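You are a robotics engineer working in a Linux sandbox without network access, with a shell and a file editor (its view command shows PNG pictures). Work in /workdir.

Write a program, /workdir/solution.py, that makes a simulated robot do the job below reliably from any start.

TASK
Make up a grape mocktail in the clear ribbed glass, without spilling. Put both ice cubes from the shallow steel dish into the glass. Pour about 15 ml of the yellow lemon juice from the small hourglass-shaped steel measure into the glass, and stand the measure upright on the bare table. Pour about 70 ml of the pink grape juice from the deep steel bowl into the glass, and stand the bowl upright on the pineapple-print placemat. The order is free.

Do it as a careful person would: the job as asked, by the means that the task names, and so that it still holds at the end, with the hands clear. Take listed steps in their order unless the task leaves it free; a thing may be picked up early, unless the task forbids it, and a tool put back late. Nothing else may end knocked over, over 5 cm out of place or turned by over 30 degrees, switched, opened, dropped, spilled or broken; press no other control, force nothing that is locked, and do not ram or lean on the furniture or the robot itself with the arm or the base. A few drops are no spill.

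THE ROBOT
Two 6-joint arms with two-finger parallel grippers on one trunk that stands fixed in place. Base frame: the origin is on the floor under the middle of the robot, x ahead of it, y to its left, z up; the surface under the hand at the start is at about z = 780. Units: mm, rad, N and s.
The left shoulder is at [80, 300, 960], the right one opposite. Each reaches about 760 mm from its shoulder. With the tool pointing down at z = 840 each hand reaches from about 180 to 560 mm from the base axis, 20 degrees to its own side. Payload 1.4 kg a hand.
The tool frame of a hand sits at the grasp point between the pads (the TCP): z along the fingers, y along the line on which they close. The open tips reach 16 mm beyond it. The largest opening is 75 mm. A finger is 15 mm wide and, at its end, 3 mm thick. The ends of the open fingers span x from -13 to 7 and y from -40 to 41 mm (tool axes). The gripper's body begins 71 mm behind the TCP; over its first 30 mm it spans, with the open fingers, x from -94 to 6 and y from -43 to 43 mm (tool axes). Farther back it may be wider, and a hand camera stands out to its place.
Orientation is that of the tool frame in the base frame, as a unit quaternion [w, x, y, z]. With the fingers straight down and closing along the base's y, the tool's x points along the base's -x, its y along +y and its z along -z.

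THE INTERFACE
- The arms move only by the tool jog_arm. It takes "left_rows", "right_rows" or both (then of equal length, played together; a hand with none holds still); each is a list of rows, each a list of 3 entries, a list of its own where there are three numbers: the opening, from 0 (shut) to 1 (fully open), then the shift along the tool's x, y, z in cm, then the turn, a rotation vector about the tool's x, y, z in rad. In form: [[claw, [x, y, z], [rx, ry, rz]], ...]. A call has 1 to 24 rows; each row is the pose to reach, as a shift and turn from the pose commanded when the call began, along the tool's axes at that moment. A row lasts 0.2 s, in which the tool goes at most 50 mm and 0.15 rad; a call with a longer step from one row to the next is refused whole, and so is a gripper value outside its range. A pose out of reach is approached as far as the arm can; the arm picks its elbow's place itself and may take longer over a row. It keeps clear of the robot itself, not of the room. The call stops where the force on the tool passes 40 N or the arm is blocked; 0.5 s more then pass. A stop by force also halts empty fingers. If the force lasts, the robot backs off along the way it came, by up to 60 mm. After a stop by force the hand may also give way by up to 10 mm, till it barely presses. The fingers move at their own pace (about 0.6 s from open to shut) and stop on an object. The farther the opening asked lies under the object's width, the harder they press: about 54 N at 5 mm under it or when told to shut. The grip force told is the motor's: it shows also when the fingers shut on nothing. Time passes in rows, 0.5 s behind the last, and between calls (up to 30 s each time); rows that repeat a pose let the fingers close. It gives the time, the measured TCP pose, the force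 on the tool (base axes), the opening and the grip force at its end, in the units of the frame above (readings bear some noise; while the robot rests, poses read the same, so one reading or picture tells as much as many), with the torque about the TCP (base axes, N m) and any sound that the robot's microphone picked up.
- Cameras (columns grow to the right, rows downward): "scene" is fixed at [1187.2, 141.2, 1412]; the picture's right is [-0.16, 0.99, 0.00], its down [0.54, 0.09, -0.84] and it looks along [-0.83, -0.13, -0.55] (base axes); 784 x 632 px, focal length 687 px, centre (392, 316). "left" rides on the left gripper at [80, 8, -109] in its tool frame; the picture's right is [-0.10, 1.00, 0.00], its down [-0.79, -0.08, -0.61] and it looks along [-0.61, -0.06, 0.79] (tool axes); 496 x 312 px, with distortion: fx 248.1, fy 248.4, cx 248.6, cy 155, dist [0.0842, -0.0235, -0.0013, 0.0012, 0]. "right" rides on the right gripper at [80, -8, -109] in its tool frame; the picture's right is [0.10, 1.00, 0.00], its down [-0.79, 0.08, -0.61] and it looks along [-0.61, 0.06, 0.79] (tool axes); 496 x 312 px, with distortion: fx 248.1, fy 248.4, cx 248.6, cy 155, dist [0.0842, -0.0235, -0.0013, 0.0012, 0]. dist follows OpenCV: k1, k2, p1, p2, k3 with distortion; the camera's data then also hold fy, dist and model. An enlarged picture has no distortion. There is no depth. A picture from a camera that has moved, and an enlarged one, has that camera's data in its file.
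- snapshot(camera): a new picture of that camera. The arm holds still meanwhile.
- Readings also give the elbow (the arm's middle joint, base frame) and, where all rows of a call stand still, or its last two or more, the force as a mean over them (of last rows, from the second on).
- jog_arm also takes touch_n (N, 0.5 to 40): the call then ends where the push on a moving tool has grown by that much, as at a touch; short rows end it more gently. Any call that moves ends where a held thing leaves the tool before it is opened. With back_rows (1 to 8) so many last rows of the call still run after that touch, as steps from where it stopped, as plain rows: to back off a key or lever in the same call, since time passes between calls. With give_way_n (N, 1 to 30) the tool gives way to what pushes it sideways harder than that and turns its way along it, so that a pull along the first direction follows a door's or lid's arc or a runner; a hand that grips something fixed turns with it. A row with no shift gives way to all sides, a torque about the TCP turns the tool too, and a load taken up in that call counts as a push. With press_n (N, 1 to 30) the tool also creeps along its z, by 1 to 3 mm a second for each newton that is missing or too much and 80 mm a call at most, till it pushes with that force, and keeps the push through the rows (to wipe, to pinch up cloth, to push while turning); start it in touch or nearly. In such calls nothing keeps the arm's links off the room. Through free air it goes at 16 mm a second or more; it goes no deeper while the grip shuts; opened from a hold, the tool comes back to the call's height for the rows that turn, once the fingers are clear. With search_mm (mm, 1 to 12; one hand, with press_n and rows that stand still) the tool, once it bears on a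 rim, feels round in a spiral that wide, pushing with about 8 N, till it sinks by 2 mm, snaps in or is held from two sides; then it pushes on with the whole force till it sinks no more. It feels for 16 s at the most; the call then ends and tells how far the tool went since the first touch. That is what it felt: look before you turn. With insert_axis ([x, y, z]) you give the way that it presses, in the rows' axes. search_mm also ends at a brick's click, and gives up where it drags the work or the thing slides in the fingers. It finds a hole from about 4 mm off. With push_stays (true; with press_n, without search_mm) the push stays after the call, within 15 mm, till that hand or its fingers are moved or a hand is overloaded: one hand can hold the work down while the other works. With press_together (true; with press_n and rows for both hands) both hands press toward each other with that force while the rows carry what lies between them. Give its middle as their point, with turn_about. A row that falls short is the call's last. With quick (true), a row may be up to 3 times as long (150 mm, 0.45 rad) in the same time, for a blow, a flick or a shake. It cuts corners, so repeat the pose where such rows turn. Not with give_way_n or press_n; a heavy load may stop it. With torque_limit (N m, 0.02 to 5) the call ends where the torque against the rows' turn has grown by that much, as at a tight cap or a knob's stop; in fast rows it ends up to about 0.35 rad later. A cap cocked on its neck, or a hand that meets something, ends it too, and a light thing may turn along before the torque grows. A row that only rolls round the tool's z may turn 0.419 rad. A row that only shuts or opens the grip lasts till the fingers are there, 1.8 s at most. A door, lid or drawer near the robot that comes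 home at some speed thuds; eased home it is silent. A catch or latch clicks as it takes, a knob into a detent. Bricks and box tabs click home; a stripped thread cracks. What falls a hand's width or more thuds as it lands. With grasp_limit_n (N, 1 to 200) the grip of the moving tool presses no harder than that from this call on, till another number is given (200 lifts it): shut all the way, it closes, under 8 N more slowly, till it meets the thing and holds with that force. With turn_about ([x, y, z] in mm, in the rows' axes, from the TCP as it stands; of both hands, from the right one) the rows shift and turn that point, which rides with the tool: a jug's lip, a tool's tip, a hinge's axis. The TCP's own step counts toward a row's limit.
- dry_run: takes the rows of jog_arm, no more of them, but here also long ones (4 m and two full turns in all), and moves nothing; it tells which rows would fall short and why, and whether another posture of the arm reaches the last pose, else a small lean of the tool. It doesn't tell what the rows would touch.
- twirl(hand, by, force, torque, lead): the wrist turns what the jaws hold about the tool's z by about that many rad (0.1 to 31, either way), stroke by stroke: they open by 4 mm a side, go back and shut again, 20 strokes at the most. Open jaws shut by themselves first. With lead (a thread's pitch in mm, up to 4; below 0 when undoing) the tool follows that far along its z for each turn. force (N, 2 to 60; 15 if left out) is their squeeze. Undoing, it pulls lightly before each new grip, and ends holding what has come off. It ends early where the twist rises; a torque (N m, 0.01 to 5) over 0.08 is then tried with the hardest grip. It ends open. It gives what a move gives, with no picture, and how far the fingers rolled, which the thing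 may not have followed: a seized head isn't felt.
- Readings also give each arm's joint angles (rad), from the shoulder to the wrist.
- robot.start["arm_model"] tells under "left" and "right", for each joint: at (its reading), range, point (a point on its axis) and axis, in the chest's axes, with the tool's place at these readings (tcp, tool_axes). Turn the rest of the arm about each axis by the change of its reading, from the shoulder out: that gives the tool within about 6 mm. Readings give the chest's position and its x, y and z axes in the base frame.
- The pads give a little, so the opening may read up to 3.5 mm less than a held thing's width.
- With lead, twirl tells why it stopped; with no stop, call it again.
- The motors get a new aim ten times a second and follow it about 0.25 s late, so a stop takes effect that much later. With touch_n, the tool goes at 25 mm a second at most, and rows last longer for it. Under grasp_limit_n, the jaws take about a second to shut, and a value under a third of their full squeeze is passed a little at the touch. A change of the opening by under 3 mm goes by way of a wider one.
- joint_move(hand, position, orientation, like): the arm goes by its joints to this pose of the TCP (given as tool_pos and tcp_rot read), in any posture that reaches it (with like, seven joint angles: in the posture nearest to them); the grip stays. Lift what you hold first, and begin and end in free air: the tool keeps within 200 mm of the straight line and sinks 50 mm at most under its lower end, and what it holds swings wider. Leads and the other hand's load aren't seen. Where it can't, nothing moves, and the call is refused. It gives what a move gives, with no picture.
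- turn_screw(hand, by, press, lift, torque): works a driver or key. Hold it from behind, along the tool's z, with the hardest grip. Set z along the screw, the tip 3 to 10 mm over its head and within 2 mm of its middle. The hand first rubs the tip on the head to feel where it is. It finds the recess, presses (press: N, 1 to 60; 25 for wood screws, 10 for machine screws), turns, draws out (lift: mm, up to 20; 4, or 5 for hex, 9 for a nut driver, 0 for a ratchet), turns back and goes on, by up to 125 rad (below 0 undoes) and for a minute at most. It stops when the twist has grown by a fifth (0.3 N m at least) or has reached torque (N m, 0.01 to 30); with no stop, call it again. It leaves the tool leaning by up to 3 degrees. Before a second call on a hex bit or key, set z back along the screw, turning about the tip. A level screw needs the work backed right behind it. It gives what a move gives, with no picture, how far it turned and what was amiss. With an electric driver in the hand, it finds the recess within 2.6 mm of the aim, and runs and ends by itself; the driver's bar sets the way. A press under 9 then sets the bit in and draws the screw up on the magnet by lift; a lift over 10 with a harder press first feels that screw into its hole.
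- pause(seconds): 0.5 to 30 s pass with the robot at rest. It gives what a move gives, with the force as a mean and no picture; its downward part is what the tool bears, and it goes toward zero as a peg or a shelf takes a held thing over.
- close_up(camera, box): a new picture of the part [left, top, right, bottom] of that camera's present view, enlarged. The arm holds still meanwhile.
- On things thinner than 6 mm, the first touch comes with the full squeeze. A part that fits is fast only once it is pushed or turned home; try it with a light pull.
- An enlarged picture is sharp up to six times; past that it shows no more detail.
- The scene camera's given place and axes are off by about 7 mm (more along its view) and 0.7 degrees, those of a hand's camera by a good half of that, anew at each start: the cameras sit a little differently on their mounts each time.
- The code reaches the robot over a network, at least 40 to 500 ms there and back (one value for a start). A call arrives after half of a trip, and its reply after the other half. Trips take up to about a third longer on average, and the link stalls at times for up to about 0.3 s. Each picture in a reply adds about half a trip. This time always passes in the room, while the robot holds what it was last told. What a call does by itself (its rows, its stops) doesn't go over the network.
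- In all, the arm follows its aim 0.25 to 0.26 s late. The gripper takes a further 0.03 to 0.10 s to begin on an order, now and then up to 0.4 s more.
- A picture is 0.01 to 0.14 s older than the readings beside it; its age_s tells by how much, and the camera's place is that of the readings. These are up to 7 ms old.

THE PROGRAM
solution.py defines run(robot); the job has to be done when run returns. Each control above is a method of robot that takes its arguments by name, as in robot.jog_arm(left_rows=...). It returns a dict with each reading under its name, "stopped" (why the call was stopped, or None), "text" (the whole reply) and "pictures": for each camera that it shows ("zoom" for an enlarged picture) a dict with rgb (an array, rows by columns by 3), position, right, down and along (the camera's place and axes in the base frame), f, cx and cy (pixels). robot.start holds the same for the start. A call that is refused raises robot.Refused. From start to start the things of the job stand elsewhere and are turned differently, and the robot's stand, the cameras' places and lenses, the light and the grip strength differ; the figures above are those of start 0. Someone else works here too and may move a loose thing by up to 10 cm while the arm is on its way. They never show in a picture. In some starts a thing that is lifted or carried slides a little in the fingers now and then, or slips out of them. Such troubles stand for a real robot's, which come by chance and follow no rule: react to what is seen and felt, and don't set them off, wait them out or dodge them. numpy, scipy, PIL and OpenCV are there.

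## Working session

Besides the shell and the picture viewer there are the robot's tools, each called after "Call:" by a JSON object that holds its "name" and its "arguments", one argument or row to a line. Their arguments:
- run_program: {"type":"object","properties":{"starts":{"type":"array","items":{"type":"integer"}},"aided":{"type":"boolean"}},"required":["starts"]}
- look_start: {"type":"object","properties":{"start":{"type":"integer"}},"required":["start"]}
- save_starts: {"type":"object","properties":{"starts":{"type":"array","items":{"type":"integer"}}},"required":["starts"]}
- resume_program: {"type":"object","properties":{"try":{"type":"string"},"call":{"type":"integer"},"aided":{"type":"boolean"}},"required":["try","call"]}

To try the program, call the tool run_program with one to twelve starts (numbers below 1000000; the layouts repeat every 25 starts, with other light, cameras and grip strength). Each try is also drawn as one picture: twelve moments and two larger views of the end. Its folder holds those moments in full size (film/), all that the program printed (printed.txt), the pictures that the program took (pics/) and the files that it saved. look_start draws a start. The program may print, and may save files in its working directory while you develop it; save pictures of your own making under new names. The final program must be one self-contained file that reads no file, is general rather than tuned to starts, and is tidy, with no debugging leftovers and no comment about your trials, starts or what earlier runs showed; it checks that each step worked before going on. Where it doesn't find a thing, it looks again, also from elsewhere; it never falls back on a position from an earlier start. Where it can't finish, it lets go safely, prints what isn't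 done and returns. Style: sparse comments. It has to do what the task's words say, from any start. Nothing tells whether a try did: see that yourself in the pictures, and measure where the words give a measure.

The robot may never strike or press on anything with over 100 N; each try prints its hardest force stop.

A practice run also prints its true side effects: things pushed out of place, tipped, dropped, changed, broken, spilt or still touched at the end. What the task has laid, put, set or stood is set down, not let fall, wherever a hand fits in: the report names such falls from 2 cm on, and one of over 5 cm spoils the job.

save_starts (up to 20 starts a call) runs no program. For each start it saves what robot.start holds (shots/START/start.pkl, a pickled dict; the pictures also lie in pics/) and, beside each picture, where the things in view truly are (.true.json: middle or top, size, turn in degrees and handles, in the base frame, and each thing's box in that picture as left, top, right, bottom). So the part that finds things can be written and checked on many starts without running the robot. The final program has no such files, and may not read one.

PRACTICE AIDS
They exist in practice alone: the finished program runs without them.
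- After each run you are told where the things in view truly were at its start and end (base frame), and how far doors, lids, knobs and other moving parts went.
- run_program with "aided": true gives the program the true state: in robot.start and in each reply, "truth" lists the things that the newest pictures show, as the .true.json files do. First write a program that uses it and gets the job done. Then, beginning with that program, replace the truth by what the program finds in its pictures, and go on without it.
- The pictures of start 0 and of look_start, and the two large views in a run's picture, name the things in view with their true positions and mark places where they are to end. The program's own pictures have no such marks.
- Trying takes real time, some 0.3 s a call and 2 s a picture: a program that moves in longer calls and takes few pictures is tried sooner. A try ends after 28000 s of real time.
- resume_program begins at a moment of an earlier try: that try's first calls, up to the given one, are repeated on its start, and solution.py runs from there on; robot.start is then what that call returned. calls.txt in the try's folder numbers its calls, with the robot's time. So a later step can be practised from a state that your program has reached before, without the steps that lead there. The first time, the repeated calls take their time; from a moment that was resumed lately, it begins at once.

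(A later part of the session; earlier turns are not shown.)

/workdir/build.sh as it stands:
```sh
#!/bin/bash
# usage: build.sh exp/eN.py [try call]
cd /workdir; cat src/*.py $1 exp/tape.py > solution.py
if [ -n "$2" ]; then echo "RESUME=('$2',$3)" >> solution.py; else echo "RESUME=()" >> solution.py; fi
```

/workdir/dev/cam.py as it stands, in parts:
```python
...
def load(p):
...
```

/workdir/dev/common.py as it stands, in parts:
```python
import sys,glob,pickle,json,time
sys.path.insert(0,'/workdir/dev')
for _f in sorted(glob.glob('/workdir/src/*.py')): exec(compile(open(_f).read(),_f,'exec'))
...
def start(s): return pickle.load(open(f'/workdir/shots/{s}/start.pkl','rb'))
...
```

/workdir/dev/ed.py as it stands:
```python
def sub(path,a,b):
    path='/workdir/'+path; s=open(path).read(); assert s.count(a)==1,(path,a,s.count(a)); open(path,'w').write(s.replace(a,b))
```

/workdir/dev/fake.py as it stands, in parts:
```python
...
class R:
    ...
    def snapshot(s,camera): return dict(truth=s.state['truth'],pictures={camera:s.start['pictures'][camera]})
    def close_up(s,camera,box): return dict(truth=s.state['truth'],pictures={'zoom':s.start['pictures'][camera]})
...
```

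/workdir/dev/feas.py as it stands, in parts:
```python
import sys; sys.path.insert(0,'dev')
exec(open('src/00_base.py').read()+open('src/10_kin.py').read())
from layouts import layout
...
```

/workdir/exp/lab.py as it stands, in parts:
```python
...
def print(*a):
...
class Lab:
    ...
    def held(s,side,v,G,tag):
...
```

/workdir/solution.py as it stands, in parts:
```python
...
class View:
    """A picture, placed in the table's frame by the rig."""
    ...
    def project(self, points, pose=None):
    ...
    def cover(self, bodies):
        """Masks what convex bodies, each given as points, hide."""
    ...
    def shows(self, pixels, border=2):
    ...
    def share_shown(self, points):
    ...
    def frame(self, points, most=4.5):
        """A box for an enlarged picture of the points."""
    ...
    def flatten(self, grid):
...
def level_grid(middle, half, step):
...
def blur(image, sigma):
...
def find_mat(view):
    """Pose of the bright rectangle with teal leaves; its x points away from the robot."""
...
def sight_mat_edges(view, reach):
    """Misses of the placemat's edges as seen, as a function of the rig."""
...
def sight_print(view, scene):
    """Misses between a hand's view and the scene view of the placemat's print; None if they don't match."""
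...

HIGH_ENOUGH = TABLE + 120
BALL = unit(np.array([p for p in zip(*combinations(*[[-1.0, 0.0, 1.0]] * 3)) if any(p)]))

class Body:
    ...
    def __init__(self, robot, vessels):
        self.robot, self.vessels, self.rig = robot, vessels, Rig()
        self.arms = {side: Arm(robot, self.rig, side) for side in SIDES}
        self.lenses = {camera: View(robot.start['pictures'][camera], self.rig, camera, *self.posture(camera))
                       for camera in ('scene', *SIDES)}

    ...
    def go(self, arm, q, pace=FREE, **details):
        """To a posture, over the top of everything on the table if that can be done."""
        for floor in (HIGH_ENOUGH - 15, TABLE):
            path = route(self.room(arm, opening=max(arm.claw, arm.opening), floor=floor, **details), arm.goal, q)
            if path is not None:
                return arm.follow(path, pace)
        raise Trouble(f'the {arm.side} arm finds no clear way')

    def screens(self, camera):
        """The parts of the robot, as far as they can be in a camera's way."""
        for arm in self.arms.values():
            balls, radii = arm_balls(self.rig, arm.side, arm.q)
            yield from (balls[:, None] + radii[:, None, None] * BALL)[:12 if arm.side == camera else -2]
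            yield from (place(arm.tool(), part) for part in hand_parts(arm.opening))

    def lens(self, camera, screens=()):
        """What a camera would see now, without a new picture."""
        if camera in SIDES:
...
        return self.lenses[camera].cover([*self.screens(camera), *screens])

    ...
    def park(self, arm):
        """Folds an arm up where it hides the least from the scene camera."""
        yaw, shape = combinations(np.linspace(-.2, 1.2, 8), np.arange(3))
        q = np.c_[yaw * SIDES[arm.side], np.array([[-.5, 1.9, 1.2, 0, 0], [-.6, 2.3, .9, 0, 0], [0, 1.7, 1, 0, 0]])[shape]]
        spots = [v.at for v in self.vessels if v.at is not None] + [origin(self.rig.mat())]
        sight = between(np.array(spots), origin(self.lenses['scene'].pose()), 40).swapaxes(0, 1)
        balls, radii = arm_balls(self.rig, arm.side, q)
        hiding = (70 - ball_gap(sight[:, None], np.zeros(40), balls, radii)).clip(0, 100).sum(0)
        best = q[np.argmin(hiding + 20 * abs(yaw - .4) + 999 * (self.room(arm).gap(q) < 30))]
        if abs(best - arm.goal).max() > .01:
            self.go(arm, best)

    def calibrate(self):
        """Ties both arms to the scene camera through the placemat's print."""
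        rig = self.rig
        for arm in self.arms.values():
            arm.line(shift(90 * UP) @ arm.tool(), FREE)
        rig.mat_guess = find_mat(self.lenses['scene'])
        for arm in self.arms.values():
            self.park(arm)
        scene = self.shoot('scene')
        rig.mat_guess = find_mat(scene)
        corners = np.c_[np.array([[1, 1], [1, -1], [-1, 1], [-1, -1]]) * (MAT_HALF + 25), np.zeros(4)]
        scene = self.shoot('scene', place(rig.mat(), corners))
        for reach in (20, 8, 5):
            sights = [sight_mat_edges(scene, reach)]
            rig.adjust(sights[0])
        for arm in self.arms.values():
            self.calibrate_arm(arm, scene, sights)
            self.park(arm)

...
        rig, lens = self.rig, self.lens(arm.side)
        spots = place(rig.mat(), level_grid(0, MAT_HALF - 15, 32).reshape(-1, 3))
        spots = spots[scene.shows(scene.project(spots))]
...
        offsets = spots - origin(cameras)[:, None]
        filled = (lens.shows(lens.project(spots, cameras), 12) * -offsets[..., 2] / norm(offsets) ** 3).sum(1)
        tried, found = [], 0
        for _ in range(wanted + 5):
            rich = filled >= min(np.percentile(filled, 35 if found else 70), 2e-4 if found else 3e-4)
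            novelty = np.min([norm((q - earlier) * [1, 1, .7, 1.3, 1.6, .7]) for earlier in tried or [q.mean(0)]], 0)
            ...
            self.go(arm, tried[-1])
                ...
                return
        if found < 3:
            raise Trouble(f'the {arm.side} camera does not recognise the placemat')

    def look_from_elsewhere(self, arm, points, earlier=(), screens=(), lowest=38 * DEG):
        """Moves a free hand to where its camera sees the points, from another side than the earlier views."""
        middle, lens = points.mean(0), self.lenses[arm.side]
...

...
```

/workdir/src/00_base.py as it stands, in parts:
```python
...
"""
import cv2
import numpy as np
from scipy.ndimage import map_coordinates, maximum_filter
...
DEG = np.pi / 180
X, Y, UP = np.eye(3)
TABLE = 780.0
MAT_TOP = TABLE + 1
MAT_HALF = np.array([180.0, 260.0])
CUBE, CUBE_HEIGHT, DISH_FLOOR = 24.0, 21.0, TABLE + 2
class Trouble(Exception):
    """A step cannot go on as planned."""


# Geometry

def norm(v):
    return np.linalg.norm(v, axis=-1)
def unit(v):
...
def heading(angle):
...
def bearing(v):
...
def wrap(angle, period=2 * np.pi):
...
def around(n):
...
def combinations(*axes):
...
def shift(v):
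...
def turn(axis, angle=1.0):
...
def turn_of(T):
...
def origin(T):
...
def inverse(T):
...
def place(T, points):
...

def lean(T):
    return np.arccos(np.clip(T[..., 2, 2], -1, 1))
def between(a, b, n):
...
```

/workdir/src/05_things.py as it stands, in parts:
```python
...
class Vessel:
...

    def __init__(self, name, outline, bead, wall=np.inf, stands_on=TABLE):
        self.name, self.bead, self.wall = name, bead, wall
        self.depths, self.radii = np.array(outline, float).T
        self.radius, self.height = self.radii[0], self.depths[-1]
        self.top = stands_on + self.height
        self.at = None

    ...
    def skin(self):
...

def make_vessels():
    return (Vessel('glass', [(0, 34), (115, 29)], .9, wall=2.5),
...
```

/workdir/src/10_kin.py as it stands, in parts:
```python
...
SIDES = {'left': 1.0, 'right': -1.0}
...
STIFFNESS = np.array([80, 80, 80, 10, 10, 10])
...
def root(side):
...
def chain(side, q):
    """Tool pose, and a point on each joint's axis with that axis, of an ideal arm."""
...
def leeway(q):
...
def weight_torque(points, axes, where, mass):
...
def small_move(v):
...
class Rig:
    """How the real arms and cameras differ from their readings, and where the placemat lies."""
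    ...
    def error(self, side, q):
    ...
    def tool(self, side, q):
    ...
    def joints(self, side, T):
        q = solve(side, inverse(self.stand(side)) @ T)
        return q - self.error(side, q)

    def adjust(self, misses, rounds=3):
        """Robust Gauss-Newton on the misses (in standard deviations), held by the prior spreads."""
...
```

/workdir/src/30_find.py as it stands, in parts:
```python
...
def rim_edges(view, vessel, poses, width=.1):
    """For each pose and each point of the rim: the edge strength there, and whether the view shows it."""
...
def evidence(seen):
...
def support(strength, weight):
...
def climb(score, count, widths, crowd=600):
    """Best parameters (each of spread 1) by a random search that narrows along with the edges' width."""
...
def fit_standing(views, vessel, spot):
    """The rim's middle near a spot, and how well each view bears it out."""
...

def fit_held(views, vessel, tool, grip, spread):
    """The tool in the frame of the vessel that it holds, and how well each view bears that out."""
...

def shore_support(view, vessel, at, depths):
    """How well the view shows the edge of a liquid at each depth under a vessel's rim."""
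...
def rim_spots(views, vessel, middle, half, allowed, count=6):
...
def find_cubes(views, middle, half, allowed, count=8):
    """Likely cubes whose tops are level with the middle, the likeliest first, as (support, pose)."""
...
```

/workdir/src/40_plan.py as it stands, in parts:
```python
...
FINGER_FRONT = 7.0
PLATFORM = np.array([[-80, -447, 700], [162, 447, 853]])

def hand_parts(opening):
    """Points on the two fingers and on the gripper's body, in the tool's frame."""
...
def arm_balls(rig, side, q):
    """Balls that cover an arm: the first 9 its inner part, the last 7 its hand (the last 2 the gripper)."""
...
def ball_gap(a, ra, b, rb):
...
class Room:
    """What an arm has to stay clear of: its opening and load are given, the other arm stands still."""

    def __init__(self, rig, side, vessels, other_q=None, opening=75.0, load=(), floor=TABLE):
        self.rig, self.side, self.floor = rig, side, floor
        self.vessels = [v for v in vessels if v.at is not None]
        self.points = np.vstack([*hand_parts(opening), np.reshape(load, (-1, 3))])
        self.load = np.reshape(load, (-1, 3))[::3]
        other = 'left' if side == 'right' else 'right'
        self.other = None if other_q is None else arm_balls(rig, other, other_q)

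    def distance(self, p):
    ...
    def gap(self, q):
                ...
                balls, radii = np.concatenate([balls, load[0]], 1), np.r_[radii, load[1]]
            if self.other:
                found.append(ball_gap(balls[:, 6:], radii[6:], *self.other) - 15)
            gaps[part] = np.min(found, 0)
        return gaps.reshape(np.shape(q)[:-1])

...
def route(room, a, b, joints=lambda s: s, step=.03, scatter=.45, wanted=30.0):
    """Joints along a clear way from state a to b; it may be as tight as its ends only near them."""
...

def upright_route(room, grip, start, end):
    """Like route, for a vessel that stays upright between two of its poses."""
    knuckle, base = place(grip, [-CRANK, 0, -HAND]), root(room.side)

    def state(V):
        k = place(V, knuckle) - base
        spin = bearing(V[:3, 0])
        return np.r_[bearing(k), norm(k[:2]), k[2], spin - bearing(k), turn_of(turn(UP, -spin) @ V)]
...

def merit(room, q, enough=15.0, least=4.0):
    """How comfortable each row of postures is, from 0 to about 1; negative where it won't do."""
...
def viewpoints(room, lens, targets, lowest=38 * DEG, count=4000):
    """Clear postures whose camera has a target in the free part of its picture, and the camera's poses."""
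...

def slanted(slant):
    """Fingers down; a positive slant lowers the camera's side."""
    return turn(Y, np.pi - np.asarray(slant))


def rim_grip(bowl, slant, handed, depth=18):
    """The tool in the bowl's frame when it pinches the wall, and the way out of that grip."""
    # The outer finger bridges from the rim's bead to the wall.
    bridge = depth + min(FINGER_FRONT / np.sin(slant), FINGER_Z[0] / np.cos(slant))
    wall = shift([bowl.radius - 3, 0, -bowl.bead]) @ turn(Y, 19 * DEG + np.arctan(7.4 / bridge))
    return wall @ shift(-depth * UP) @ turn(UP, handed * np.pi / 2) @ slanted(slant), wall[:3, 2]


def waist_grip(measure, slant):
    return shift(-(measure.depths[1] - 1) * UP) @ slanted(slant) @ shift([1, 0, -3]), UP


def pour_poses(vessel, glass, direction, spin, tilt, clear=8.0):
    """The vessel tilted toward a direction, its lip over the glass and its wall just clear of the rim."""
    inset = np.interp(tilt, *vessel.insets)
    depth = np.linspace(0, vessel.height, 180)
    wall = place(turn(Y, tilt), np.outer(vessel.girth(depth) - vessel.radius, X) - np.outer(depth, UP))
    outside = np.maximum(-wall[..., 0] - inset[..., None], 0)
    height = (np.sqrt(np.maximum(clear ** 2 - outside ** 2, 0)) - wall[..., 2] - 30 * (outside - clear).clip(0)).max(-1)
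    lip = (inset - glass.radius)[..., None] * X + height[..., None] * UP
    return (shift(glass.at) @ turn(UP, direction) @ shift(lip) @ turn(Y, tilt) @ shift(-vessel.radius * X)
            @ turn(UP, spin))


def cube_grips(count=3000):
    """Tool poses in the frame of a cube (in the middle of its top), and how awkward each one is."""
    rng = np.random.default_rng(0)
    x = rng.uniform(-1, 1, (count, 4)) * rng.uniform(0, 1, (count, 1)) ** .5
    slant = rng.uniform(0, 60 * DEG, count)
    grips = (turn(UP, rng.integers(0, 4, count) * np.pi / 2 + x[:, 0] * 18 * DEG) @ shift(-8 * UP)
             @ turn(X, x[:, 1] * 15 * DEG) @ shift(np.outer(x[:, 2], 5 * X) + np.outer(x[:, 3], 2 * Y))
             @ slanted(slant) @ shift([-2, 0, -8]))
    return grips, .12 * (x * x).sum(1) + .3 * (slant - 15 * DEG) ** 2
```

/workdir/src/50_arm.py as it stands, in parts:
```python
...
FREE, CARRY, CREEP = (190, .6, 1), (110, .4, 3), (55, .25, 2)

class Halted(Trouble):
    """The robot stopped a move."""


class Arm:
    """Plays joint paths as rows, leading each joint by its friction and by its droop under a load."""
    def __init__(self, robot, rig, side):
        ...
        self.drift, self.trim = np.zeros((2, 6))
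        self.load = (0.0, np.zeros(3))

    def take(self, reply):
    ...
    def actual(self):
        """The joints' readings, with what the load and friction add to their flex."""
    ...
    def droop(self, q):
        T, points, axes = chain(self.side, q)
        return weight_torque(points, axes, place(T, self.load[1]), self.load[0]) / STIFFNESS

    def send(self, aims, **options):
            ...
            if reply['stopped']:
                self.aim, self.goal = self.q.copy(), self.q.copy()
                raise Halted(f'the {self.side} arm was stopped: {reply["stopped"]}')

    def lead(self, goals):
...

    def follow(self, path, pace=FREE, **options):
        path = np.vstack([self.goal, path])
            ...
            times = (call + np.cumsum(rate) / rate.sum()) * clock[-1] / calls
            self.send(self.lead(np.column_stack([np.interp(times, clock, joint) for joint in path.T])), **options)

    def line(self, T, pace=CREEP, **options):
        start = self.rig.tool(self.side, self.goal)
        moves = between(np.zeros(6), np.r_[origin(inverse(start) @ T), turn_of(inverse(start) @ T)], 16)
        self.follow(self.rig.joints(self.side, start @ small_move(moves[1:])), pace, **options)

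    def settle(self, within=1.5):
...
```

```bash
cd /workdir && cp -r src /tmp/src_v1 && python3 - <<'E'
import sys; sys.path.insert(0,'/workdir/dev')
from ed import sub
sub('src/00_base.py','''    """A step cannot go on as planned."""
''','''    """A step cannot go on as planned."""


class Moved(Trouble):
    """Something is no longer where it was seen."""
''')
sub('src/00_base.py',"def lean(T):",'''def level_turn(T):
    """The turn about the vertical that leaves only the lean of a pose."""
    return np.arctan2(T[1, 0] - T[0, 1], T[0, 0] + T[1, 1])


def lean(T):''')
sub('src/10_kin.py',"return q - self.error(side, q)","return q - self.error(side, q - self.error(side, q))")

s=open('src/05_things.py').read()
s=s[:s.index('def make_vessels')]
s=s.replace('''    def __init__(self, name, outline, bead, wall=np.inf, stands_on=TABLE):
        self.name, self.bead, self.wall = name, bead, wall
        self.depths, self.radii = np.array(outline, float).T
        self.radius, self.height = self.radii[0], self.depths[-1]
        self.top = stands_on + self.height
''','''    wall, stands_on = np.inf, TABLE

    def __init__(self):
        self.depths, self.radii = np.array(self.outline, float).T
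        self.radius, self.height = self.radii[0], self.depths[-1]
        self.top = self.stands_on + self.height
''')
s+='''def slanted(slant):
    """Fingers down; a positive slant lowers the camera's side."""
    return turn(Y, np.pi - np.asarray(slant))


class Glass(Vessel):
    name, outline, bead, wall = 'glass', [(0, 34), (115, 29)], .9, 2.5


class Dish(Vessel):
    name, outline, bead, wall = 'ice dish', [(0, 78), (36, 71)], 1.3, 5.5


class Measure(Vessel):
    """Holds 25 ml and keeps 10 at its last tilt. It has to be tipped briskly, or the juice creeps down its side."""

    name, outline, bead = 'measure', [(0, 21.5), (53, 8.6), (88, 19)], .4
    opening, widths, hover, mass = 64, (13, 31), 85, .07
    ready, last, slack, pace = 18 * DEG, 57 * DEG, 5 * DEG, (300, 1.3, 0)
    spins, insets = around(24), (np.array([0, 18, 40]) * DEG, [-8, 19, 32])

    def grips(self):
        """At the waist: the tool in the vessel's frame, the way out of that grip, and how awkward it is."""
        for slant in (-40, -33, -46):
            grip = shift(-(self.depths[1] - 1) * UP) @ slanted(slant * DEG) @ shift([1, 0, -3])
            yield grip, UP, abs(slant + 40) / 40

    def may_stand(self, on_mat):
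        return (abs(on_mat[..., 0] + MAT_HALF[0] + 115) < 65) & (abs(on_mat[..., 1]) < MAT_HALF[1] + 110)


class Bowl(Vessel):
    """Holds 90 ml and keeps 20 at its last tilt."""

    name, outline, bead = 'bowl', [(0, 70), (3, 70), (10, 60.5), (20, 55.3), (35, 50.4), (62, 44.5)], 1.3
    stands_on = MAT_TOP
    opening, widths, hover, mass = 30, (1.5, 13), 60, .25
    ready, last, slack, pace = 30 * DEG, 56.2 * DEG, 1.5 * DEG, (60, .11, 1)
    spins, insets = np.arange(75, 286, 15) * DEG, (np.array([0, 30]) * DEG, [8, 25])

    def grips(self):
        """On the wall, where the outer finger bridges from the rim's bead to the side."""
        for slant, depth in ((25, 22), (35, 22), (45, 22), (50, 19), (57, 17), (63, 15), (68, 14)):
            bridge = depth + min(7 / np.sin(slant * DEG), 13 / np.cos(slant * DEG))
            wall = shift([self.radius - 3, 0, -self.bead]) @ turn(Y, 19 * DEG + np.arctan(7.4 / bridge))
            for quarter in (-np.pi / 2, np.pi / 2):
                grip = wall @ shift(-depth * UP) @ turn(UP, quarter) @ slanted(slant * DEG)
                yield grip, wall[:3, 2], slant / 400 + (22 - depth) / 30

    def may_stand(self, on_mat):
        return (abs(on_mat[..., :2]) < MAT_HALF - 80).all(-1)


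'''
open('src/05_things.py','w').write(s)

s=open('src/40_plan.py').read()
s=s[:s.index('def slanted')]+s[s.index('def pour_poses'):]
open('src/40_plan.py','w').write(s)
sub('src/40_plan.py','''    """What an arm has to stay clear of: its opening and load are given, the other arm stands still."""

    def __init__(self, rig, side, vessels, other_q=None, opening=75.0, load=(), floor=TABLE):
        self.rig, self.side, self.floor = rig, side, floor
''','''    """What an arm has to stay clear of: its opening and load are given, and balls that cover the other arm."""

    def __init__(self, rig, side, vessels, other, opening, load, floor=TABLE):
        self.rig, self.side, self.other, self.floor = rig, side, other, floor
''')
sub('src/40_plan.py','''        other = 'left' if side == 'right' else 'right'
        self.other = None if other_q is None else arm_balls(rig, other, other_q)
''','')
sub('src/40_plan.py','''            if self.other:
                found.append(ball_gap(balls[:, 6:], radii[6:], *self.other) - 15)
            gaps[part] = np.min(found, 0)
''','''            gaps[part] = np.min(found + [ball_gap(balls[:, 6:], radii[6:], *self.other) - 15], 0)
''')
sub('src/40_plan.py',"spin = bearing(V[:3, 0])","spin = level_turn(V)")
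sub('src/40_plan.py','''def upright_route(room, grip, start, end):
    """Like route, for a vessel that stays upright between two of its poses."""''','''def upright_route(room, start, end, grip):
    """Like route, for a hand whose vessel has to stay upright."""''')
sub('src/40_plan.py','''    def state(V):
''','''    def state(q):
        V = room.rig.tool(room.side, q) @ inverse(grip)
''')
sub('src/40_plan.py',"def merit(",'''def way_up(room, q):
    """Joints along a lift that takes the hand and its load above the vessels, as far as the arm can do that."""
    T = room.rig.tool(room.side, q)
    height = HIGH_ENOUGH + 20 - place(T, room.points)[:, 2].min()
    best = q[None]
    for pull in (0, .3, -.3, .8) * int(height > 5):
        path = room.rig.joints(room.side, shift(between(0 * UP, height * (UP - pull * heading(q[0])), 16)) @ T)
        good = (leeway(path) > min(.06, leeway(q) - .01)) & (room.gap(path) > min(room.gap(q) - 3, 8))
        best = max(best, path[np.cumprod(good) > 0], key=len)
    return best


def merit(''')
sub('src/40_plan.py',"PLATFORM = ","HIGH_ENOUGH = TABLE + 120\nPLATFORM = ")

sub('src/50_arm.py','''class Halted(Trouble):
    """The robot stopped a move."""


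''','')
sub('src/50_arm.py',"self.load = (0.0, np.zeros(3))\n","self.carry()\n\n    def carry(self, cargo=(), mass=0.0):\n        self.cargo, self.mass = np.reshape(cargo, (-1, 3)), mass\n")
sub('src/50_arm.py',"return weight_torque(points, axes, place(T, self.load[1]), self.load[0]) / STIFFNESS",
 "middle = self.cargo.sum(0) / max(len(self.cargo), 1)\n        return weight_torque(points, axes, place(T, middle), self.mass) / STIFFNESS")
sub('src/50_arm.py','''                self.aim, self.goal = self.q.copy(), self.q.copy()
                raise Halted(f'the {self.side} arm was stopped: {reply["stopped"]}')
''','''                self.regain(reply[self.side + '_joint angles'])
                raise Trouble(f'the {self.side} arm was {reply["stopped"]}')

    def regain(self, like):
        """A stop leaves the commanded pose unknown; this commands the pose that the arm is in."""
        self.aim, self.goal, self.trim = self.q - self.droop(self.q), self.q, np.zeros(6)
        T = chain(self.side, self.aim)[0]
        with suppress(self.robot.Refused):
            self.take(self.robot.joint_move(hand=self.side, position=origin(T).tolist(), like=list(like),
                                            orientation=np.roll(Rotation.from_matrix(T[:3, :3]).as_quat(), 1).tolist()))
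''')
sub('src/50_arm.py',"def follow(self, path, pace=FREE, **options):","def follow(self, path, pace=FREE):")
sub('src/50_arm.py',"""            self.send(self.lead(np.column_stack([np.interp(times, clock, joint) for joint in path.T])), **options)""",
"""            goals = np.column_stack([np.interp(times, clock, joint) for joint in path.T])
            self.send(self.lead(goals), **({'quick': True} if pace[1] > .7 else {}))""")
sub('src/50_arm.py',"def line(self, T, pace=CREEP, **options):","def line(self, T, pace=CREEP):")
sub('src/50_arm.py',"small_move(moves[1:])), pace, **options)","small_move(moves[1:])), pace)")
sub('src/00_base.py',"import cv2\n","from contextlib import suppress\n\nimport cv2\n")

s=open('src/30_find.py').read()
a,b=s.index('def fit_held'),s.index('def shore_support')
s=s[:a]+'''def fit_held(views, vessel, tool, grip):
    """The tool in the frame of the vessel that it holds, and the number of views that bear that out."""
    def poses(x):
        return tool @ inverse(grip) @ shift(origin(grip)) @ small_move(x @ slips) @ shift(-origin(grip))

    slips, ring, traces = np.diag([5, 5, 5, .1, .1, 0])[:5], vessel.ring(), []
    rough = climb(lambda x, width: evidence(rim_edges(view, vessel, poses(x), width) for view in views),
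                  5, np.geomspace(3, .7, 10), 800)
    for view in views:
        pose = poses(rough + .3 * climb(lambda x, width: evidence([rim_edges(view, vessel, poses(rough + .3 * x), width)]),
                                        5, np.geomspace(1, .1, 14), 500))
        strength, shown = rim_edges(view, vessel, pose, .3)
        if support(strength, shown) > .5:
            points = place(pose, ring)
            normals = unit(np.cross(np.roll(points, 1, 0) - np.roll(points, -1, 0), points - origin(view.pose())))
            traces.append((points, normals * (shown & (strength > .3))[:, None]))

    # Each camera may be placed a little wrongly, but the rim's shape in its picture holds all the same.
    def misses(x):
        return np.concatenate([x] + [((place(poses(x[:5]), ring) + 1.5 * off - points) * normals).sum(1) / .5
                                     for off, (points, normals) in zip(x[5:].reshape(-1, 3), traces)])

    x = least_squares(misses, np.r_[rough, np.zeros(3 * len(traces))], loss='soft_l1').x
    return inverse(poses(x[:5])) @ tool, len(traces)


'''+s[b:]
open('src/30_find.py','w').write(s)
E
cat > src/60_body.py <<'E'
# The robot as a whole

BALL = unit(np.array([p for p in zip(*combinations(*[[-1.0, 0.0, 1.0]] * 3)) if any(p)]))
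FOLDED = np.array([[-.5, 1.9, 1.2, 0, 0], [-.6, 2.3, .9, 0, 0], [0, 1.7, 1, 0, 0]])


class Body:
    """Both arms and the three cameras. The arm that is at work stays where it is while the other one looks."""

    def __init__(self, robot, vessels):
        self.robot, self.vessels, self.rig = robot, vessels, Rig()
        self.arms = {side: Arm(robot, self.rig, side) for side in SIDES}
        self.lenses = {camera: View(robot.start['pictures'][camera], self.rig, camera, *self.posture(camera))
                       for camera in ('scene', *SIDES)}
        self.at_work, self.overview = None, []

    def posture(self, camera):
        return (self.arms[camera].q, self.arms[camera].actual()) if camera in SIDES else ()

    def other(self, arm):
        return next(a for a in self.arms.values() if a is not arm)

    def room(self, arm, without=None, **details):
        other = self.other(arm)
        balls, radii = arm_balls(self.rig, other.side, other.q)
        cargo = place(other.tool(), other.cargo[::3])
        return Room(self.rig, arm.side, [v for v in self.vessels if v is not without],
                    (np.vstack([balls, cargo]), np.r_[radii, np.full(len(cargo), 20.0)]),
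                    **dict({'opening': max(arm.claw, arm.opening), 'load': arm.cargo}, **details))

    def way(self, arm, q, grip=None):
        """A route to a posture, over the top of everything on the table if that can be done."""
        for floor in (HIGH_ENOUGH - 15, TABLE):
            room = self.room(arm, floor=floor)
            path = route(room, arm.goal, q) if grip is None else upright_route(room, arm.goal, q, grip)
            if path is not None:
                return path
        return None

    def go(self, arm, q):
        self.rise(arm)
        path = self.way(arm, q)
        if path is not None:
            arm.follow(path)
        return path is not None

    def rise(self, arm):
        path = way_up(self.room(arm), arm.goal)
        if len(path) > 1:
            arm.follow(path, CARRY)

    def park(self, arm):
        """Folds an arm up where it hides the least from the scene camera."""
        yaw, shape = combinations(np.linspace(-.2, 1.2, 8), np.arange(len(FOLDED)))
        q = np.c_[yaw * SIDES[arm.side], FOLDED[shape]]
        if abs(q - arm.goal).max(1).min() < .01:
            return
        spots = [v.at for v in self.vessels if v.at is not None] + [origin(self.rig.mat())]
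        sight = between(np.array(spots), origin(self.lenses['scene'].pose()), 40).swapaxes(0, 1)
        balls, radii = arm_balls(self.rig, arm.side, q)
        hiding = (70 - ball_gap(sight[:, None], np.zeros(40), balls, radii)).clip(0, 100).sum(0)
        cost = hiding + 20 * abs(yaw - .6) + 5 * (120 - self.room(arm, floor=0).gap(q)).clip(0)
        if not any(self.go(arm, choice) for choice in q[np.argsort(cost)[:4]]):
            raise Trouble(f'the {arm.side} arm finds no clear way')

    def screens(self, camera, with_cargo):
        """The parts of the robot, as far as they can be in a camera's way."""
        for arm in self.arms.values():
            balls, radii = arm_balls(self.rig, arm.side, arm.q)
            yield from (balls[:, None] + radii[:, None, None] * BALL)[:12 if arm.side == camera else -2]
            yield from (place(arm.tool(), part) for part in hand_parts(arm.opening) + [arm.cargo] * with_cargo)

    def lens(self, camera, with_cargo=True):
        """What a camera would see now, without a new picture."""
        if camera in SIDES:
            self.lenses[camera].q = self.arms[camera].actual()
        return self.lenses[camera].cover(self.screens(camera, with_cargo))

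    def shoot(self, camera, points=None, with_cargo=True):
        if points is None:
            picture = self.robot.snapshot(camera=camera)['pictures'][camera]
        else:
            picture = self.robot.close_up(camera=camera, box=self.lens(camera).frame(points))['pictures']['zoom']
        return View(picture, self.rig, camera, *self.posture(camera)).cover(self.screens(camera, with_cargo))

    def looks(self, points, margin, moves=2, lowest=20 * DEG, with_cargo=True):
        """Batches of close-ups of the points: by the cameras as they stand, then by a free hand from elsewhere."""
        def take(cameras):
            views = []
            for camera in cameras:
                lens = self.lens(camera, with_cargo)
                ray = origin(lens.pose()) - points.mean(0)
                if (lens.share_shown(points) > .4 and unit(ray)[2] > np.sin(lowest)
                        and (camera == 'scene' or norm(ray) < 600)):
                    views.append(self.shoot(camera, (points[:, None] + margin * BALL).reshape(-1, 3), with_cargo))
            earlier.extend(views)
            return views

        earlier = []
        free = sorted((a for a in self.arms.values() if a is not self.at_work),
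                      key=lambda a: norm(root(a.side) - points.mean(0)))
        yield take(['scene'] + [a.side for a in self.arms.values() if a not in free])
        yield take([a.side for a in free])
        for _ in range(moves):
            arm = next((a for a in free if self.look_from_elsewhere(a, points, earlier, lowest)), None)
            if arm is None:
                return
            yield take([arm.side])

    def look_from_elsewhere(self, arm, points, earlier, lowest):
        """Moves a free hand to where its camera sees the points, from another side than the earlier views."""
        if self.at_work is None:
            self.park(self.other(arm))
        arm.claw = 75
        middle, lens, room = points.mean(0), self.lens(arm.side), self.room(arm, floor=HIGH_ENOUGH)
        q, cameras = viewpoints(room, lens, middle[None], max(lowest + 3 * DEG, 32 * DEG))
        lens.cover(place(arm.tool(), part) for part in hand_parts(75))
        some = points[::len(points) // 12 + 1]
        sight = some[:, None] + np.linspace(.15, 1, 10)[:, None] * (origin(cameras)[:, None] - some)[:, :, None]
        seen = lens.shows(lens.project(some, cameras), 8) & (ball_gap(sight, np.zeros(10), *room.other) > 0)
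        ways = unit(origin(cameras) - middle)
        worth = 4 * seen.mean(1) - .4 * abs(q - arm.goal).max(1)
        for view in earlier:
            worth += 3 * np.minimum(norm(ways - unit(origin(view.pose()) - middle)), .5)
        return any(self.go(arm, q[i]) for i in np.argsort(-worth)[:3] if seen[i].mean() > .4)

    def calibrate(self):
        """Ties both arms to the scene camera through the placemat's print."""
        rig = self.rig
        for arm in self.arms.values():
            arm.line(shift(90 * UP) @ arm.tool(), FREE)
        for _ in range(2):
            mat = find_mat(self.shoot('scene'))
            rig.mat_guess = shift([650, 0, MAT_TOP]) if mat is None else mat
            for arm in self.arms.values():
                self.park(arm)
        if mat is None:
            raise Trouble('the placemat is not to be seen')
        corners = np.c_[np.array([[1, 1], [1, -1], [-1, 1], [-1, -1]]) * (MAT_HALF + 25), np.zeros(4)]
        scene = self.shoot('scene', place(rig.mat(), corners))
        for reach in (20, 8, 5):
            sights = [sight_mat_edges(scene, reach)]
            rig.adjust(sights[0])
        for arm in self.arms.values():
            self.calibrate_arm(arm, scene, sights)
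            self.park(arm)

    def calibrate_arm(self, arm, scene, sights, wanted=7):
        rig, lens = self.rig, self.lens(arm.side)
        spots = place(rig.mat(), level_grid(0, MAT_HALF - 15, 32).reshape(-1, 3))
        spots = spots[scene.shows(scene.project(spots))]
        q, cameras = viewpoints(self.room(arm, floor=HIGH_ENOUGH), lens, spots, 32 * DEG, 10000)
        offsets = spots - origin(cameras)[:, None]
        filled = (lens.shows(lens.project(spots, cameras), 12) * -offsets[..., 2] / norm(offsets) ** 3).sum(1)
        tried, found = [], 0
        while len(q) and found < wanted and len(tried) < wanted + 5:
            rich = filled >= min(np.percentile(filled, 35 if found else 70), 2e-4 if found else 3e-4)
            novelty = np.min([norm((q - earlier) * [1, 1, .7, 1.3, 1.6, .7]) for earlier in tried or [q.mean(0)]], 0)
            tried.append(q[np.argmax(9 * rich + novelty - .3 * abs(q - arm.goal).max(1))])
            if not self.go(arm, tried[-1]):
                continue
            self.overview.append(self.shoot(arm.side))
            sight = sight_print(self.overview[-1], scene)
            if sight is not None:
                sights.append(sight)
                rig.adjust(lambda: np.concatenate([misses() for misses in sights]))
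                found += 1
        if found < 3:
            raise Trouble(f'the {arm.side} camera does not recognise the placemat')


E
cat > src/70_scout.py <<'E'
# Keeping track of things

class Scout:
    """Finds the vessels and the ice, and notices when they have been moved."""

    def __init__(self, body):
        self.body, self.rig = body, body.rig

    def on_worktop(self, points):
        on_mat = place(inverse(self.rig.mat()), points)
        return (abs(on_mat[..., 0] + 110) < 350) & (abs(on_mat[..., 1]) < 480)

    def sightings(self, vessel, spot, wanted, moves=2):
        """Views that show the vessel standing at a spot, each with the place it gives; none if too few do."""
        found, denied = [], 0
        for views in self.body.looks(spot + vessel.ring(), 16, moves):
            for view in views:
                at, (certainty,) = fit_standing([view], vessel, spot)
                if certainty > .47 and norm(at - spot) < 7:
                    found.append((view, at))
                else:
                    denied += 1
            if len(found) >= wanted:
                return found
            if denied > 1 + len(found):
                break
        return []

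    def search(self, vessel):
        """Sightings of a vessel from two sides, near its last place if it had one."""
        everywhere = place(self.rig.mat(), [-110, 0, 0]), 560, self.body.overview
        for middle, half, known in [everywhere] if vessel.at is None else [(vessel.at, 180, []), everywhere[:2] + ([],)]:
            area = level_grid(np.r_[middle[:2], vessel.top], half - 60, half / 8).reshape(-1, 3)
            views, tried = list(known), []
            for more in self.body.looks(area[self.on_worktop(area)], vessel.radius + 10, 3):
                views += more
                for spot in rim_spots(views, vessel, middle, half + 20, self.on_worktop, len(tried) + 2) if more else ():
                    if all(norm(spot - earlier) > 5 for earlier in tried):
                        tried.append(spot)
                        found = self.sightings(vessel, spot, 2)
                        if found and not (isinstance(vessel, Dish) and self.holds_grapes(found)):
                            return found
        raise Trouble(f'the {vessel.name} is not to be seen standing anywhere')

    @staticmethod
    def holds_grapes(found):
        view, at = found[-1]
        floor = level_grid(np.r_[at[:2], TABLE + 18], 36, 1.5)
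        grey = view.flatten(floor)[0].mean(-1)
        return (grey < .6 * np.percentile(grey, 85)).mean() > .3 and abs(grey - blur(grey, 4)).mean() > .09 * grey.mean()

    def locate(self, vessel):
        found = vessel.at is not None and self.sightings(vessel, vessel.at, 1) or self.search(vessel)
        # The working hand's own camera shares its errors, and a steep view doesn't depend on heights.
        weights = [unit(origin(view.pose()) - at)[2] ** 4 * (4 if self.body.arms.get(view.camera) is self.body.at_work else 1)
                   for view, at in found]
        vessel.at = np.average([at for _, at in found], 0, weights)
        return found

    def check(self, vessel):
        before = vessel.at
        self.locate(vessel)
        if norm(vessel.at - before) >= 7:
            raise Moved(f'the {vessel.name} has been moved')

    def grip_on(self, vessel, arm, grip):
        """How a vessel really sits in the fingers."""
        views, count = [], 0
        for more in self.body.looks(place(arm.tool() @ inverse(grip), vessel.ring()), 25, 2, -1.0, False):
            views += more
            if more and len(views) > 1:
                found, count = fit_held(views, vessel, arm.tool(), grip)
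            if count > 1:
                return found
        raise Trouble(f'the {vessel.name} is not to be seen in the hand')

    def cube_at(self, spot, lowest=25 * DEG, least=.45):
        for views in self.body.looks(spot + 15 * BALL, 22, 1, lowest):
            cubes = [cube for view in views
                     for cube in find_cubes([view], spot, 30, lambda grid: norm(grid - spot) < 9, 2)]
            certainty, pose = max(cubes, key=lambda cube: cube[0], default=(0, None))
            if certainty > least:
                return pose
        return None

    def cubes_in_dish(self, dish, moves):
        middle = np.r_[dish.at[:2], DISH_FLOOR + CUBE_HEIGHT]
        for views in self.body.looks(dish.at + dish.ring(), 5, moves, 65 * DEG):
            cubes = [pose for view in views if view.share_shown(dish.at + dish.ring()) > .8
                     for certainty, pose in find_cubes([view], middle, 85, lambda grid: norm(grid - middle) < 64)
                     if certainty > .52]
            if cubes:
                return cubes
        return []

    def stray_cubes(self, places):
        """Cubes that lie on the table around any of the places."""
        def open_ground(grid):
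            return self.on_worktop(grid) & np.all([norm((grid - v.at)[..., :2]) > v.radii[-1] + 8
                                                   for v in self.body.vessels if v.at is not None], 0)

        tried = []
        for middle in (np.r_[p[:2], TABLE + CUBE_HEIGHT + 1] for p in places):
            for views in self.body.looks(level_grid(middle, 130, 26).reshape(-1, 3), 30, 2):
                cubes = [cube for view in views for cube in find_cubes([view], middle, 200, open_ground, 10)[:2]]
                for certainty, pose in sorted(cubes, key=lambda cube: -cube[0]):
                    if certainty > .45 and all(norm(origin(pose) - earlier) > 8 for earlier in tried):
                        tried.append(origin(pose))
                        cube = self.cube_at(origin(pose), 62 * DEG, .62)
                        if cube is not None:
                            return [cube]
        return []


E
cat > src/80_job.py <<'E'
# The job

class Job:
    """Each step can be taken up again from wherever a trouble left it."""

    def __init__(self, robot):
        self.vessels = self.glass, self.dish, self.measure, self.bowl = Glass(), Dish(), Measure(), Bowl()
        self.body = Body(robot, self.vessels)
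        self.rig, self.scout = self.body.rig, Scout(self.body)
        self.arm = self.held = self.grip = None
        self.cubes_in, self.lost_at, self.poured, self.stood = 0, [], set(), set()

    def joints(self, T):
        return self.rig.joints(self.arm.side, T)

    def employ(self, arm):
        self.arm = self.body.at_work = arm
        self.make_way()

    def make_way(self):
        self.body.park(self.body.other(self.arm))

    def check(self, *vessels):
        for vessel in vessels:
            if vessel.at is not None:
                self.scout.check(vessel)
        self.make_way()

    def come_above(self, poses):
        """Travels to above the first pose that it finds a way to, and looks whether the way down is still clear."""
        arm, body = self.arm, self.body
        body.rise(arm)
        for choice, pose in enumerate(poses):
            down = way_up(body.room(arm), self.joints(pose))[::-1]
            path = body.way(arm, down[0], self.grip)
            if path is not None:
                arm.follow(path, CARRY if len(arm.cargo) else FREE)
                self.check(*(v for v in self.vessels if v.at is not None and v.distance(origin(pose)) < 260))
                return choice, down
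        raise Trouble(f'the {arm.side} arm finds no clear way')

    def hold(self, vessel, grip):
        self.held, self.grip, vessel.at = vessel, grip, None
        self.arm.carry(place(inverse(grip), vessel.skin()), vessel.mass * (.75 if vessel in self.poured else 1))

    def regard(self):
        """Looks how the vessel sits in the fingers, and gives its pose."""
        self.hold(self.held, self.scout.grip_on(self.held, self.arm, self.grip))
        return self.arm.tool() @ inverse(self.grip)

    def release(self, opening):
        self.held = self.grip = None
        self.arm.carry()
        self.arm.grip(opening)

    # Ice

    def add_ice(self):
        while True:
            if self.arm is None or not len(self.arm.cargo):
                self.body.at_work = None
                self.scout.locate(self.dish)
                cubes = self.scout.cubes_in_dish(self.dish, 1 if self.cubes_in + len(self.lost_at) >= 2 else 3)
                if not cubes and self.cubes_in >= 2:
                    return
                cubes = cubes or self.scout.stray_cubes(self.lost_at[::-1] + [self.dish.at, self.glass.at])
                if not cubes:
                    raise Trouble('an ice cube is not to be seen')
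                self.take_cube(cubes)
            self.drop_cube()

    def take_cube(self, cubes, opening=38):
        grips, awkward = cube_grips()
        lifts, plans = shift(np.outer([0, 20, 60], UP)), []
        for arm in self.body.arms.values():
            room = self.body.room(arm, opening=opening, floor=TABLE - 10)
            room.other = np.zeros((1, 3)), np.zeros(1)
            for cube in cubes if len(self.drop_poses(arm)) else ():
                worth = merit(room, self.rig.joints(arm.side, lifts @ (cube @ grips)[:, None]), 6, 0) - awkward
                plans.append((worth.max(), arm, cube, grips[worth.argmax()]))
        worth, arm, cube, grip = max(plans, key=lambda plan: plan[0], default=[-1] * 4)
        if worth < -.9:
            raise Trouble('an ice cube is out of reach')
        self.employ(arm)
        arm.claw = opening
        arm.follow(self.come_above([lifts[2] @ cube @ grip])[1], CARRY)
        seen = self.scout.cube_at(origin(cube))
        if seen is None:
            raise Moved('an ice cube has been moved')
        self.make_way()
        pose = shift(origin(seen) - origin(cube)) @ cube @ turn(UP, wrap(level_turn(seen) - level_turn(cube), np.pi / 2)) @ grip
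        try:
            arm.line(shift(38 * UP) @ pose)
            arm.settle(2.5)
            arm.line(pose)
            arm.settle()
            arm.grip(0, grasp_limit_n=20)
            if not 16 < arm.opening < 31:
                self.release(opening)
                raise Trouble('the fingers did not get hold of the ice cube')
            arm.carry(place(inverse(grip), CUBE * .7 * BALL - CUBE_HEIGHT / 2 * UP))
        finally:
            arm.line(lifts[2] @ pose)

    def drop_poses(self, arm):
        poses = shift(self.glass.at - 4 * UP) @ turn(UP, around(36)) @ slanted(20 * DEG) @ shift(2 * X)
        q = self.rig.joints(arm.side, shift(np.outer([0, 55], UP)) @ poses[:, None])
        room = self.body.room(arm, opening=32, load=())
        room.other = np.zeros((1, 3)), np.zeros(1)
        worth = merit(room, q, 6, 2)
        order = np.argsort(.1 * np.nan_to_num(abs(q[:, 1] - arm.goal).max(1)) - worth)
        return poses[order[worth[order] > 0]]

    def drop_cube(self):
        arm, glass = self.arm, self.glass
        poses, planned_at = self.drop_poses(arm)[:4], glass.at
        choice, _ = self.come_above(shift(55 * UP) @ poses)
        pose = shift(glass.at - planned_at) @ poses[choice]
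        try:
            arm.line(shift(36 * UP) @ pose)
            arm.settle(2.5)
            arm.line(pose)
            arm.settle(2)
            self.check(glass)
            arm.grip(0)
            if arm.opening < 14:
                raise Trouble('the ice cube has slipped out')
            self.release(arm.opening + 9)
            self.cubes_in += 1
        finally:
            arm.line(shift(55 * UP) @ pose)

    # Juices

    def add_juice(self, vessel):
        if self.held is None and vessel not in self.stood:
            self.body.at_work = None
            self.scout.locate(vessel)
            self.take(vessel)
        if vessel not in self.poured:
            self.pour(vessel)
        if self.held is vessel:
            self.stand(vessel)
        self.body.at_work = None
        self.scout.locate(vessel)

    def pour_plans(self, arm, vessel, grip, room, start):
        """Directions and spins to pour with, the best first, and the merit of that one."""
        direction, spin = combinations(around(24), vessel.spins)
        tilts = np.array([0, .25, .6, 1, 1.06]) * vessel.last
        q = self.rig.joints(arm.side, pour_poses(vessel, self.glass, direction[:, None], spin[:, None], tilts[None]) @ grip)
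        worth = merit(room, q, 7)
        order = np.argsort(.15 * np.nan_to_num(abs(q[:, 0] - start).max(1)) - worth)
        order = order[worth[order] > 0]
        return direction[order], spin[order], worth.max()

    def plan_take(self, vessel):
        plans = []
        for arm in self.body.arms.values():
            for grip, way, awkward in vessel.grips():
                lifts = shift(np.outer([0, .5, 1], vessel.hover * way))
                q = self.rig.joints(arm.side, shift(vessel.at) @ turn(UP, around(72)[:, None]) @ lifts @ grip)
                worth = merit(self.body.room(arm, vessel, opening=vessel.opening), q)
                if worth.max() < 0:
                    continue
                room = self.body.room(arm, vessel, opening=np.mean(vessel.widths), load=place(inverse(grip), vessel.skin()))
                pouring = self.pour_plans(arm, vessel, grip, room, q[worth.argmax(), 0])[2]
                if pouring > 0:
                    plans.append((worth.max() + pouring - awkward, arm, grip, way, turn(UP, around(72)[worth.argmax()])))
        if not plans:
            raise Trouble(f'neither arm can take the {vessel.name} and pour it')
        return max(plans, key=lambda plan: plan[0])[1:]

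    def take(self, vessel):
        for arm in self.body.arms.values():
            self.body.park(arm)
        arm, grip, way, facing = self.plan_take(vessel)
        self.employ(arm)
        arm.claw = vessel.opening
        arm.follow(self.come_above([shift(vessel.at) @ facing @ shift(vessel.hover * way) @ grip])[1], CARRY)
        self.check(vessel)
        pose = shift(vessel.at) @ facing
        try:
            arm.line(pose @ shift(.8 * vessel.hover * way) @ grip)
            arm.settle(3)
            arm.line(pose @ grip)
            arm.settle()
            self.check(vessel)
            arm.grip(0, grasp_limit_n=200)
            if not vessel.widths[0] < arm.opening < vessel.widths[1]:
                raise Trouble(f'the fingers did not get hold of the {vessel.name}')
        except Trouble:
            self.release(vessel.opening)
            arm.line(pose @ shift(vessel.hover * way) @ grip)
            raise
        self.home, self.way_out = origin(pose), inverse(grip) @ shift(vessel.hover * way) @ grip
        self.hold(vessel, grip)
        arm.line(shift(25 * UP) @ pose @ grip)

    def pour(self, vessel):
        arm, glass = self.arm, self.glass
        directions, spins, _ = self.pour_plans(arm, vessel, self.grip, self.body.room(arm), arm.goal)
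        choice, _ = self.come_above(pour_poses(vessel, glass, directions[:12], spins[:12], np.zeros(1)) @ self.grip)

        def poses(*tilts):
            return pour_poses(vessel, glass, directions[choice], spins[choice], np.linspace(*tilts, 30)) @ self.grip

        def tip(first, last, pace):
            arm.follow(self.joints(poses(first, last)), pace)

        self.regard()
        self.make_way()
        arm.follow(way_up(self.body.room(arm), self.joints(poses(0, 0)[0]))[::-1], CARRY)
        try:
            tip(0, vessel.ready, (80, .25, 2))
            tilt = lean(self.regard())
            for _ in range(3):
                self.check(glass)
                first = min(tilt, vessel.last - vessel.pace[1] / 4)
                tip(tilt, first, CREEP)
                arm.settle()
                tip(first, vessel.last, vessel.pace)
                arm.send([arm.aim] * 10)
                self.poured.add(vessel)
                tilt = lean(self.regard())
                if tilt > vessel.last - vessel.slack:
                    break
        finally:
            self.make_way()
            tilt = lean(arm.tool() @ inverse(self.grip))
            tip(tilt, min(tilt, vessel.ready), (150, .5, 1))
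            tip(min(tilt, vessel.ready), 0, CARRY)

    def stand(self, vessel):
        arm = self.arm
        spots = level_grid(self.home, 180, 15).reshape(-1, 3)
        spots = spots[vessel.may_stand(place(inverse(self.rig.mat()), spots))]
        poses = (shift(spots)[:, None] @ turn(UP, around(36))).reshape(-1, 4, 4)
        tools = poses @ self.grip
        q = self.joints(np.stack([tools, shift(25 * UP) @ tools, tools @ self.way_out], 1))
        worth = merit(self.body.room(arm, opening=vessel.opening, floor=TABLE - 40), q, 30)
        order = np.argsort(norm(origin(poses) - self.home) / 500 + .1 * np.nan_to_num(abs(q[:, 0] - arm.goal).max(1)) - worth)
        poses = poses[order[worth[order] > 0][:12]]
        choice, down = self.come_above(shift(25 * UP) @ poses @ self.grip)
        pose = poses[choice]
        arm.follow(down, CARRY)
        self.regard()
        self.make_way()
        arm.line(shift(7 * UP) @ pose @ self.grip)
        arm.settle(2)
        arm.line(shift(-UP) @ pose @ self.grip, (20, .1, 1))
        arm.carry(arm.cargo)
        arm.follow([arm.goal])
        out = pose @ self.grip @ self.way_out
        vessel.at = origin(pose)
        self.stood.add(vessel)
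        self.release(vessel.opening)
        arm.line(out)
        self.body.rise(arm)

    # All together

    def recover(self):
        arm = self.arm
        if arm is None:
            return
        if len(arm.cargo):
            arm.grip(0)
            if arm.opening < (self.held.widths[0] if self.held else 14):
                if self.held:
                    self.held.at = np.r_[origin(arm.tool() @ inverse(self.grip))[:2], self.held.top]
                else:
                    self.lost_at.append(origin(arm.tool()))
                self.release(10)
        self.body.rise(arm)

    def attempt(self, step, *arguments):
        """Takes a step until it works, and gives what stood in its way otherwise."""
        patience = 4
        while True:
            try:
                self.recover()
                return step(*arguments)
            except (Trouble, self.body.robot.Refused) as trouble:
                patience -= .4 if isinstance(trouble, Moved) else 1
                if patience <= 0:
                    return trouble

    def let_go(self):
        if self.held:
            self.stand(self.held)

    def survey(self):
        for vessel in self.vessels:
            self.scout.locate(vessel)

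    def clear_hands(self):
        for arm in self.body.arms.values():
            self.body.park(arm)


def run(robot):
    job = Job(robot)
    try:
        job.body.calibrate()
        job.survey()
    except (Trouble, robot.Refused) as trouble:
        print(f'Nothing is done: {trouble}.')
        return
    for task, *step in (('putting both ice cubes into the glass', job.add_ice),
                        ('pouring the lemon juice and standing the measure on the table', job.add_juice, job.measure),
                        ('pouring the grape juice and standing the bowl on the placemat', job.add_juice, job.bowl)):
        trouble = job.attempt(*step)
        if trouble:
            print(f'Not done: {task} ({trouble}).')
            job.attempt(job.let_go)
    job.attempt(job.clear_hands)
E
cat > exp/log.py <<'E'

# ---- development only: log ----
import time as _time, traceback as _tb, pickle
np.set_printoptions(precision=1,suppress=True,linewidth=200)
_J=[]; _LOG=[]; _SHOTS=[]
def _log(*a):
    r=_J[0].body.robot
    if not _LOG: _LOG.append(open('log.txt','w'))
    print(f'{r.n:4} {r.clock:5.0f}',*a,file=_LOG[0],flush=True)
def _true(name):
    return [(t['centre'],t['tilt']) for t in _J[0].body.robot.truth or [] if name.split()[-1] in t['name'] and 'grape' not in t['name']]
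def _spy(cls,name,after=None,before=None):
    f=getattr(cls,name) if cls else globals()[name]
    def g(*a,**k):
        if before: before(*a,**k)
        try: out=f(*a,**k)
        except Exception as e:
            if not hasattr(e,'logged'):
                e.logged=1; _log('!!',name,type(e).__name__,e,[f.name for f in _tb.extract_tb(e.__traceback__) if f.name!='g'])
                if isinstance(e,Trouble): print(_J[0].body.robot.n,'!!',name,str(e)[:110])
            raise
        if after: after(out,*a,**k)
        return out
    setattr(cls,name,g) if cls else globals().__setitem__(name,g)
_spy(Job,'__init__',lambda o,s,r:(_J.clear(),_J.append(s),_LOG.clear(),_SHOTS.clear()))
for _n in ('take_cube','drop_cube','take','pour','stand','clear_hands','survey','add_ice','add_juice','recover'):
    _spy(Job,_n,None,lambda s,*a,_n=_n:_log('==',_n,getattr(a[0],'name','') if a else ''))
_spy(Job,'plan_take',lambda o,s,v:_log('plan',o[0].side,'grip',origin(o[1]),'axis',o[1][:3,2]*10))
_spy(Job,'come_above',lambda o,s,p:_log('above',o[0],len(o[1]),s.arm.side,s.arm.q))
def _held(o,s): _log('HELD',place(o,[0,0,-s.held.height/2]),'tilt',round(lean(o)/DEG,1),'true',_true(s.held.name),'change',origin(s._g@inverse(s.grip)),turn_of(s._g@inverse(s.grip))/DEG,'opening',s.arm.opening)
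_spy(Job,'regard',_held,lambda s:setattr(s,'_g',s.grip))
_spy(Arm,'grip',lambda o,s,op,**k:_log('grip',round(op),'->',s.opening,'miss',origin(s.tool())-origin(s.rig.tool(s.side,s.goal))))
_spy(Body,'calibrate',lambda o,s:_log('calibrated chi',round((s.rig.x**2).sum()),len(s.overview)))
_spy(Body,'look_from_elsewhere',lambda o,s,arm,*a:_log('  elsewhere',arm.side,o))
_spy(Scout,'locate',lambda o,s,v:_log('locate',v.name,v.at,_true(v.name)))
_spy(Scout,'search',None,lambda s,v:_log('search',v.name))
_spy(Scout,'stray_cubes',None,lambda s,v:_log('stray',v))
_spy(None,'fit_standing',lambda o,views,v,spot:_log('  fit',v.name,views[0].camera,views[0].n,o[0]-spot,'%.2f'%o[1][0],'shown %.1f'%views[0].share_shown(spot+v.ring())))
_spy(None,'fit_held',lambda o,views,v,tool,grip:(_log('  fit_held',[(w.camera,w.n) for w in views],o[1]),_SHOTS.append(('held',[w.n for w in views],v.name,tool,grip))))
_spy(None,'find_cubes',lambda o,views,*a:_log('  cubes',views[0].camera,views[0].n,[('%.2f'%c,origin(p)[:2].round().tolist()) for c,p in o[:3]],_true('cube')))
def _shot(o,s,*a,**k): o.n=s.robot.n; _SHOTS.append(('view',o.n,o.q,np.packbits(o.hidden)))
_spy(Body,'shoot',_shot)
_run0=run
def run(robot):
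    t=_time.time()
    try: _run0(robot)
    finally:
        _log('end',round(_time.time()-t)); pickle.dump((_J[0].rig.x,_J[0].rig.mat_guess,_SHOTS),open('shots.pkl','wb'))
E
./build.sh exp/log.py; python3 -c "
import ast;ast.parse(open('solution.py').read())"; python3 -m pyflakes solution.py 2>&1 | head
```

```text
python3.13: No module named pyflakes
```

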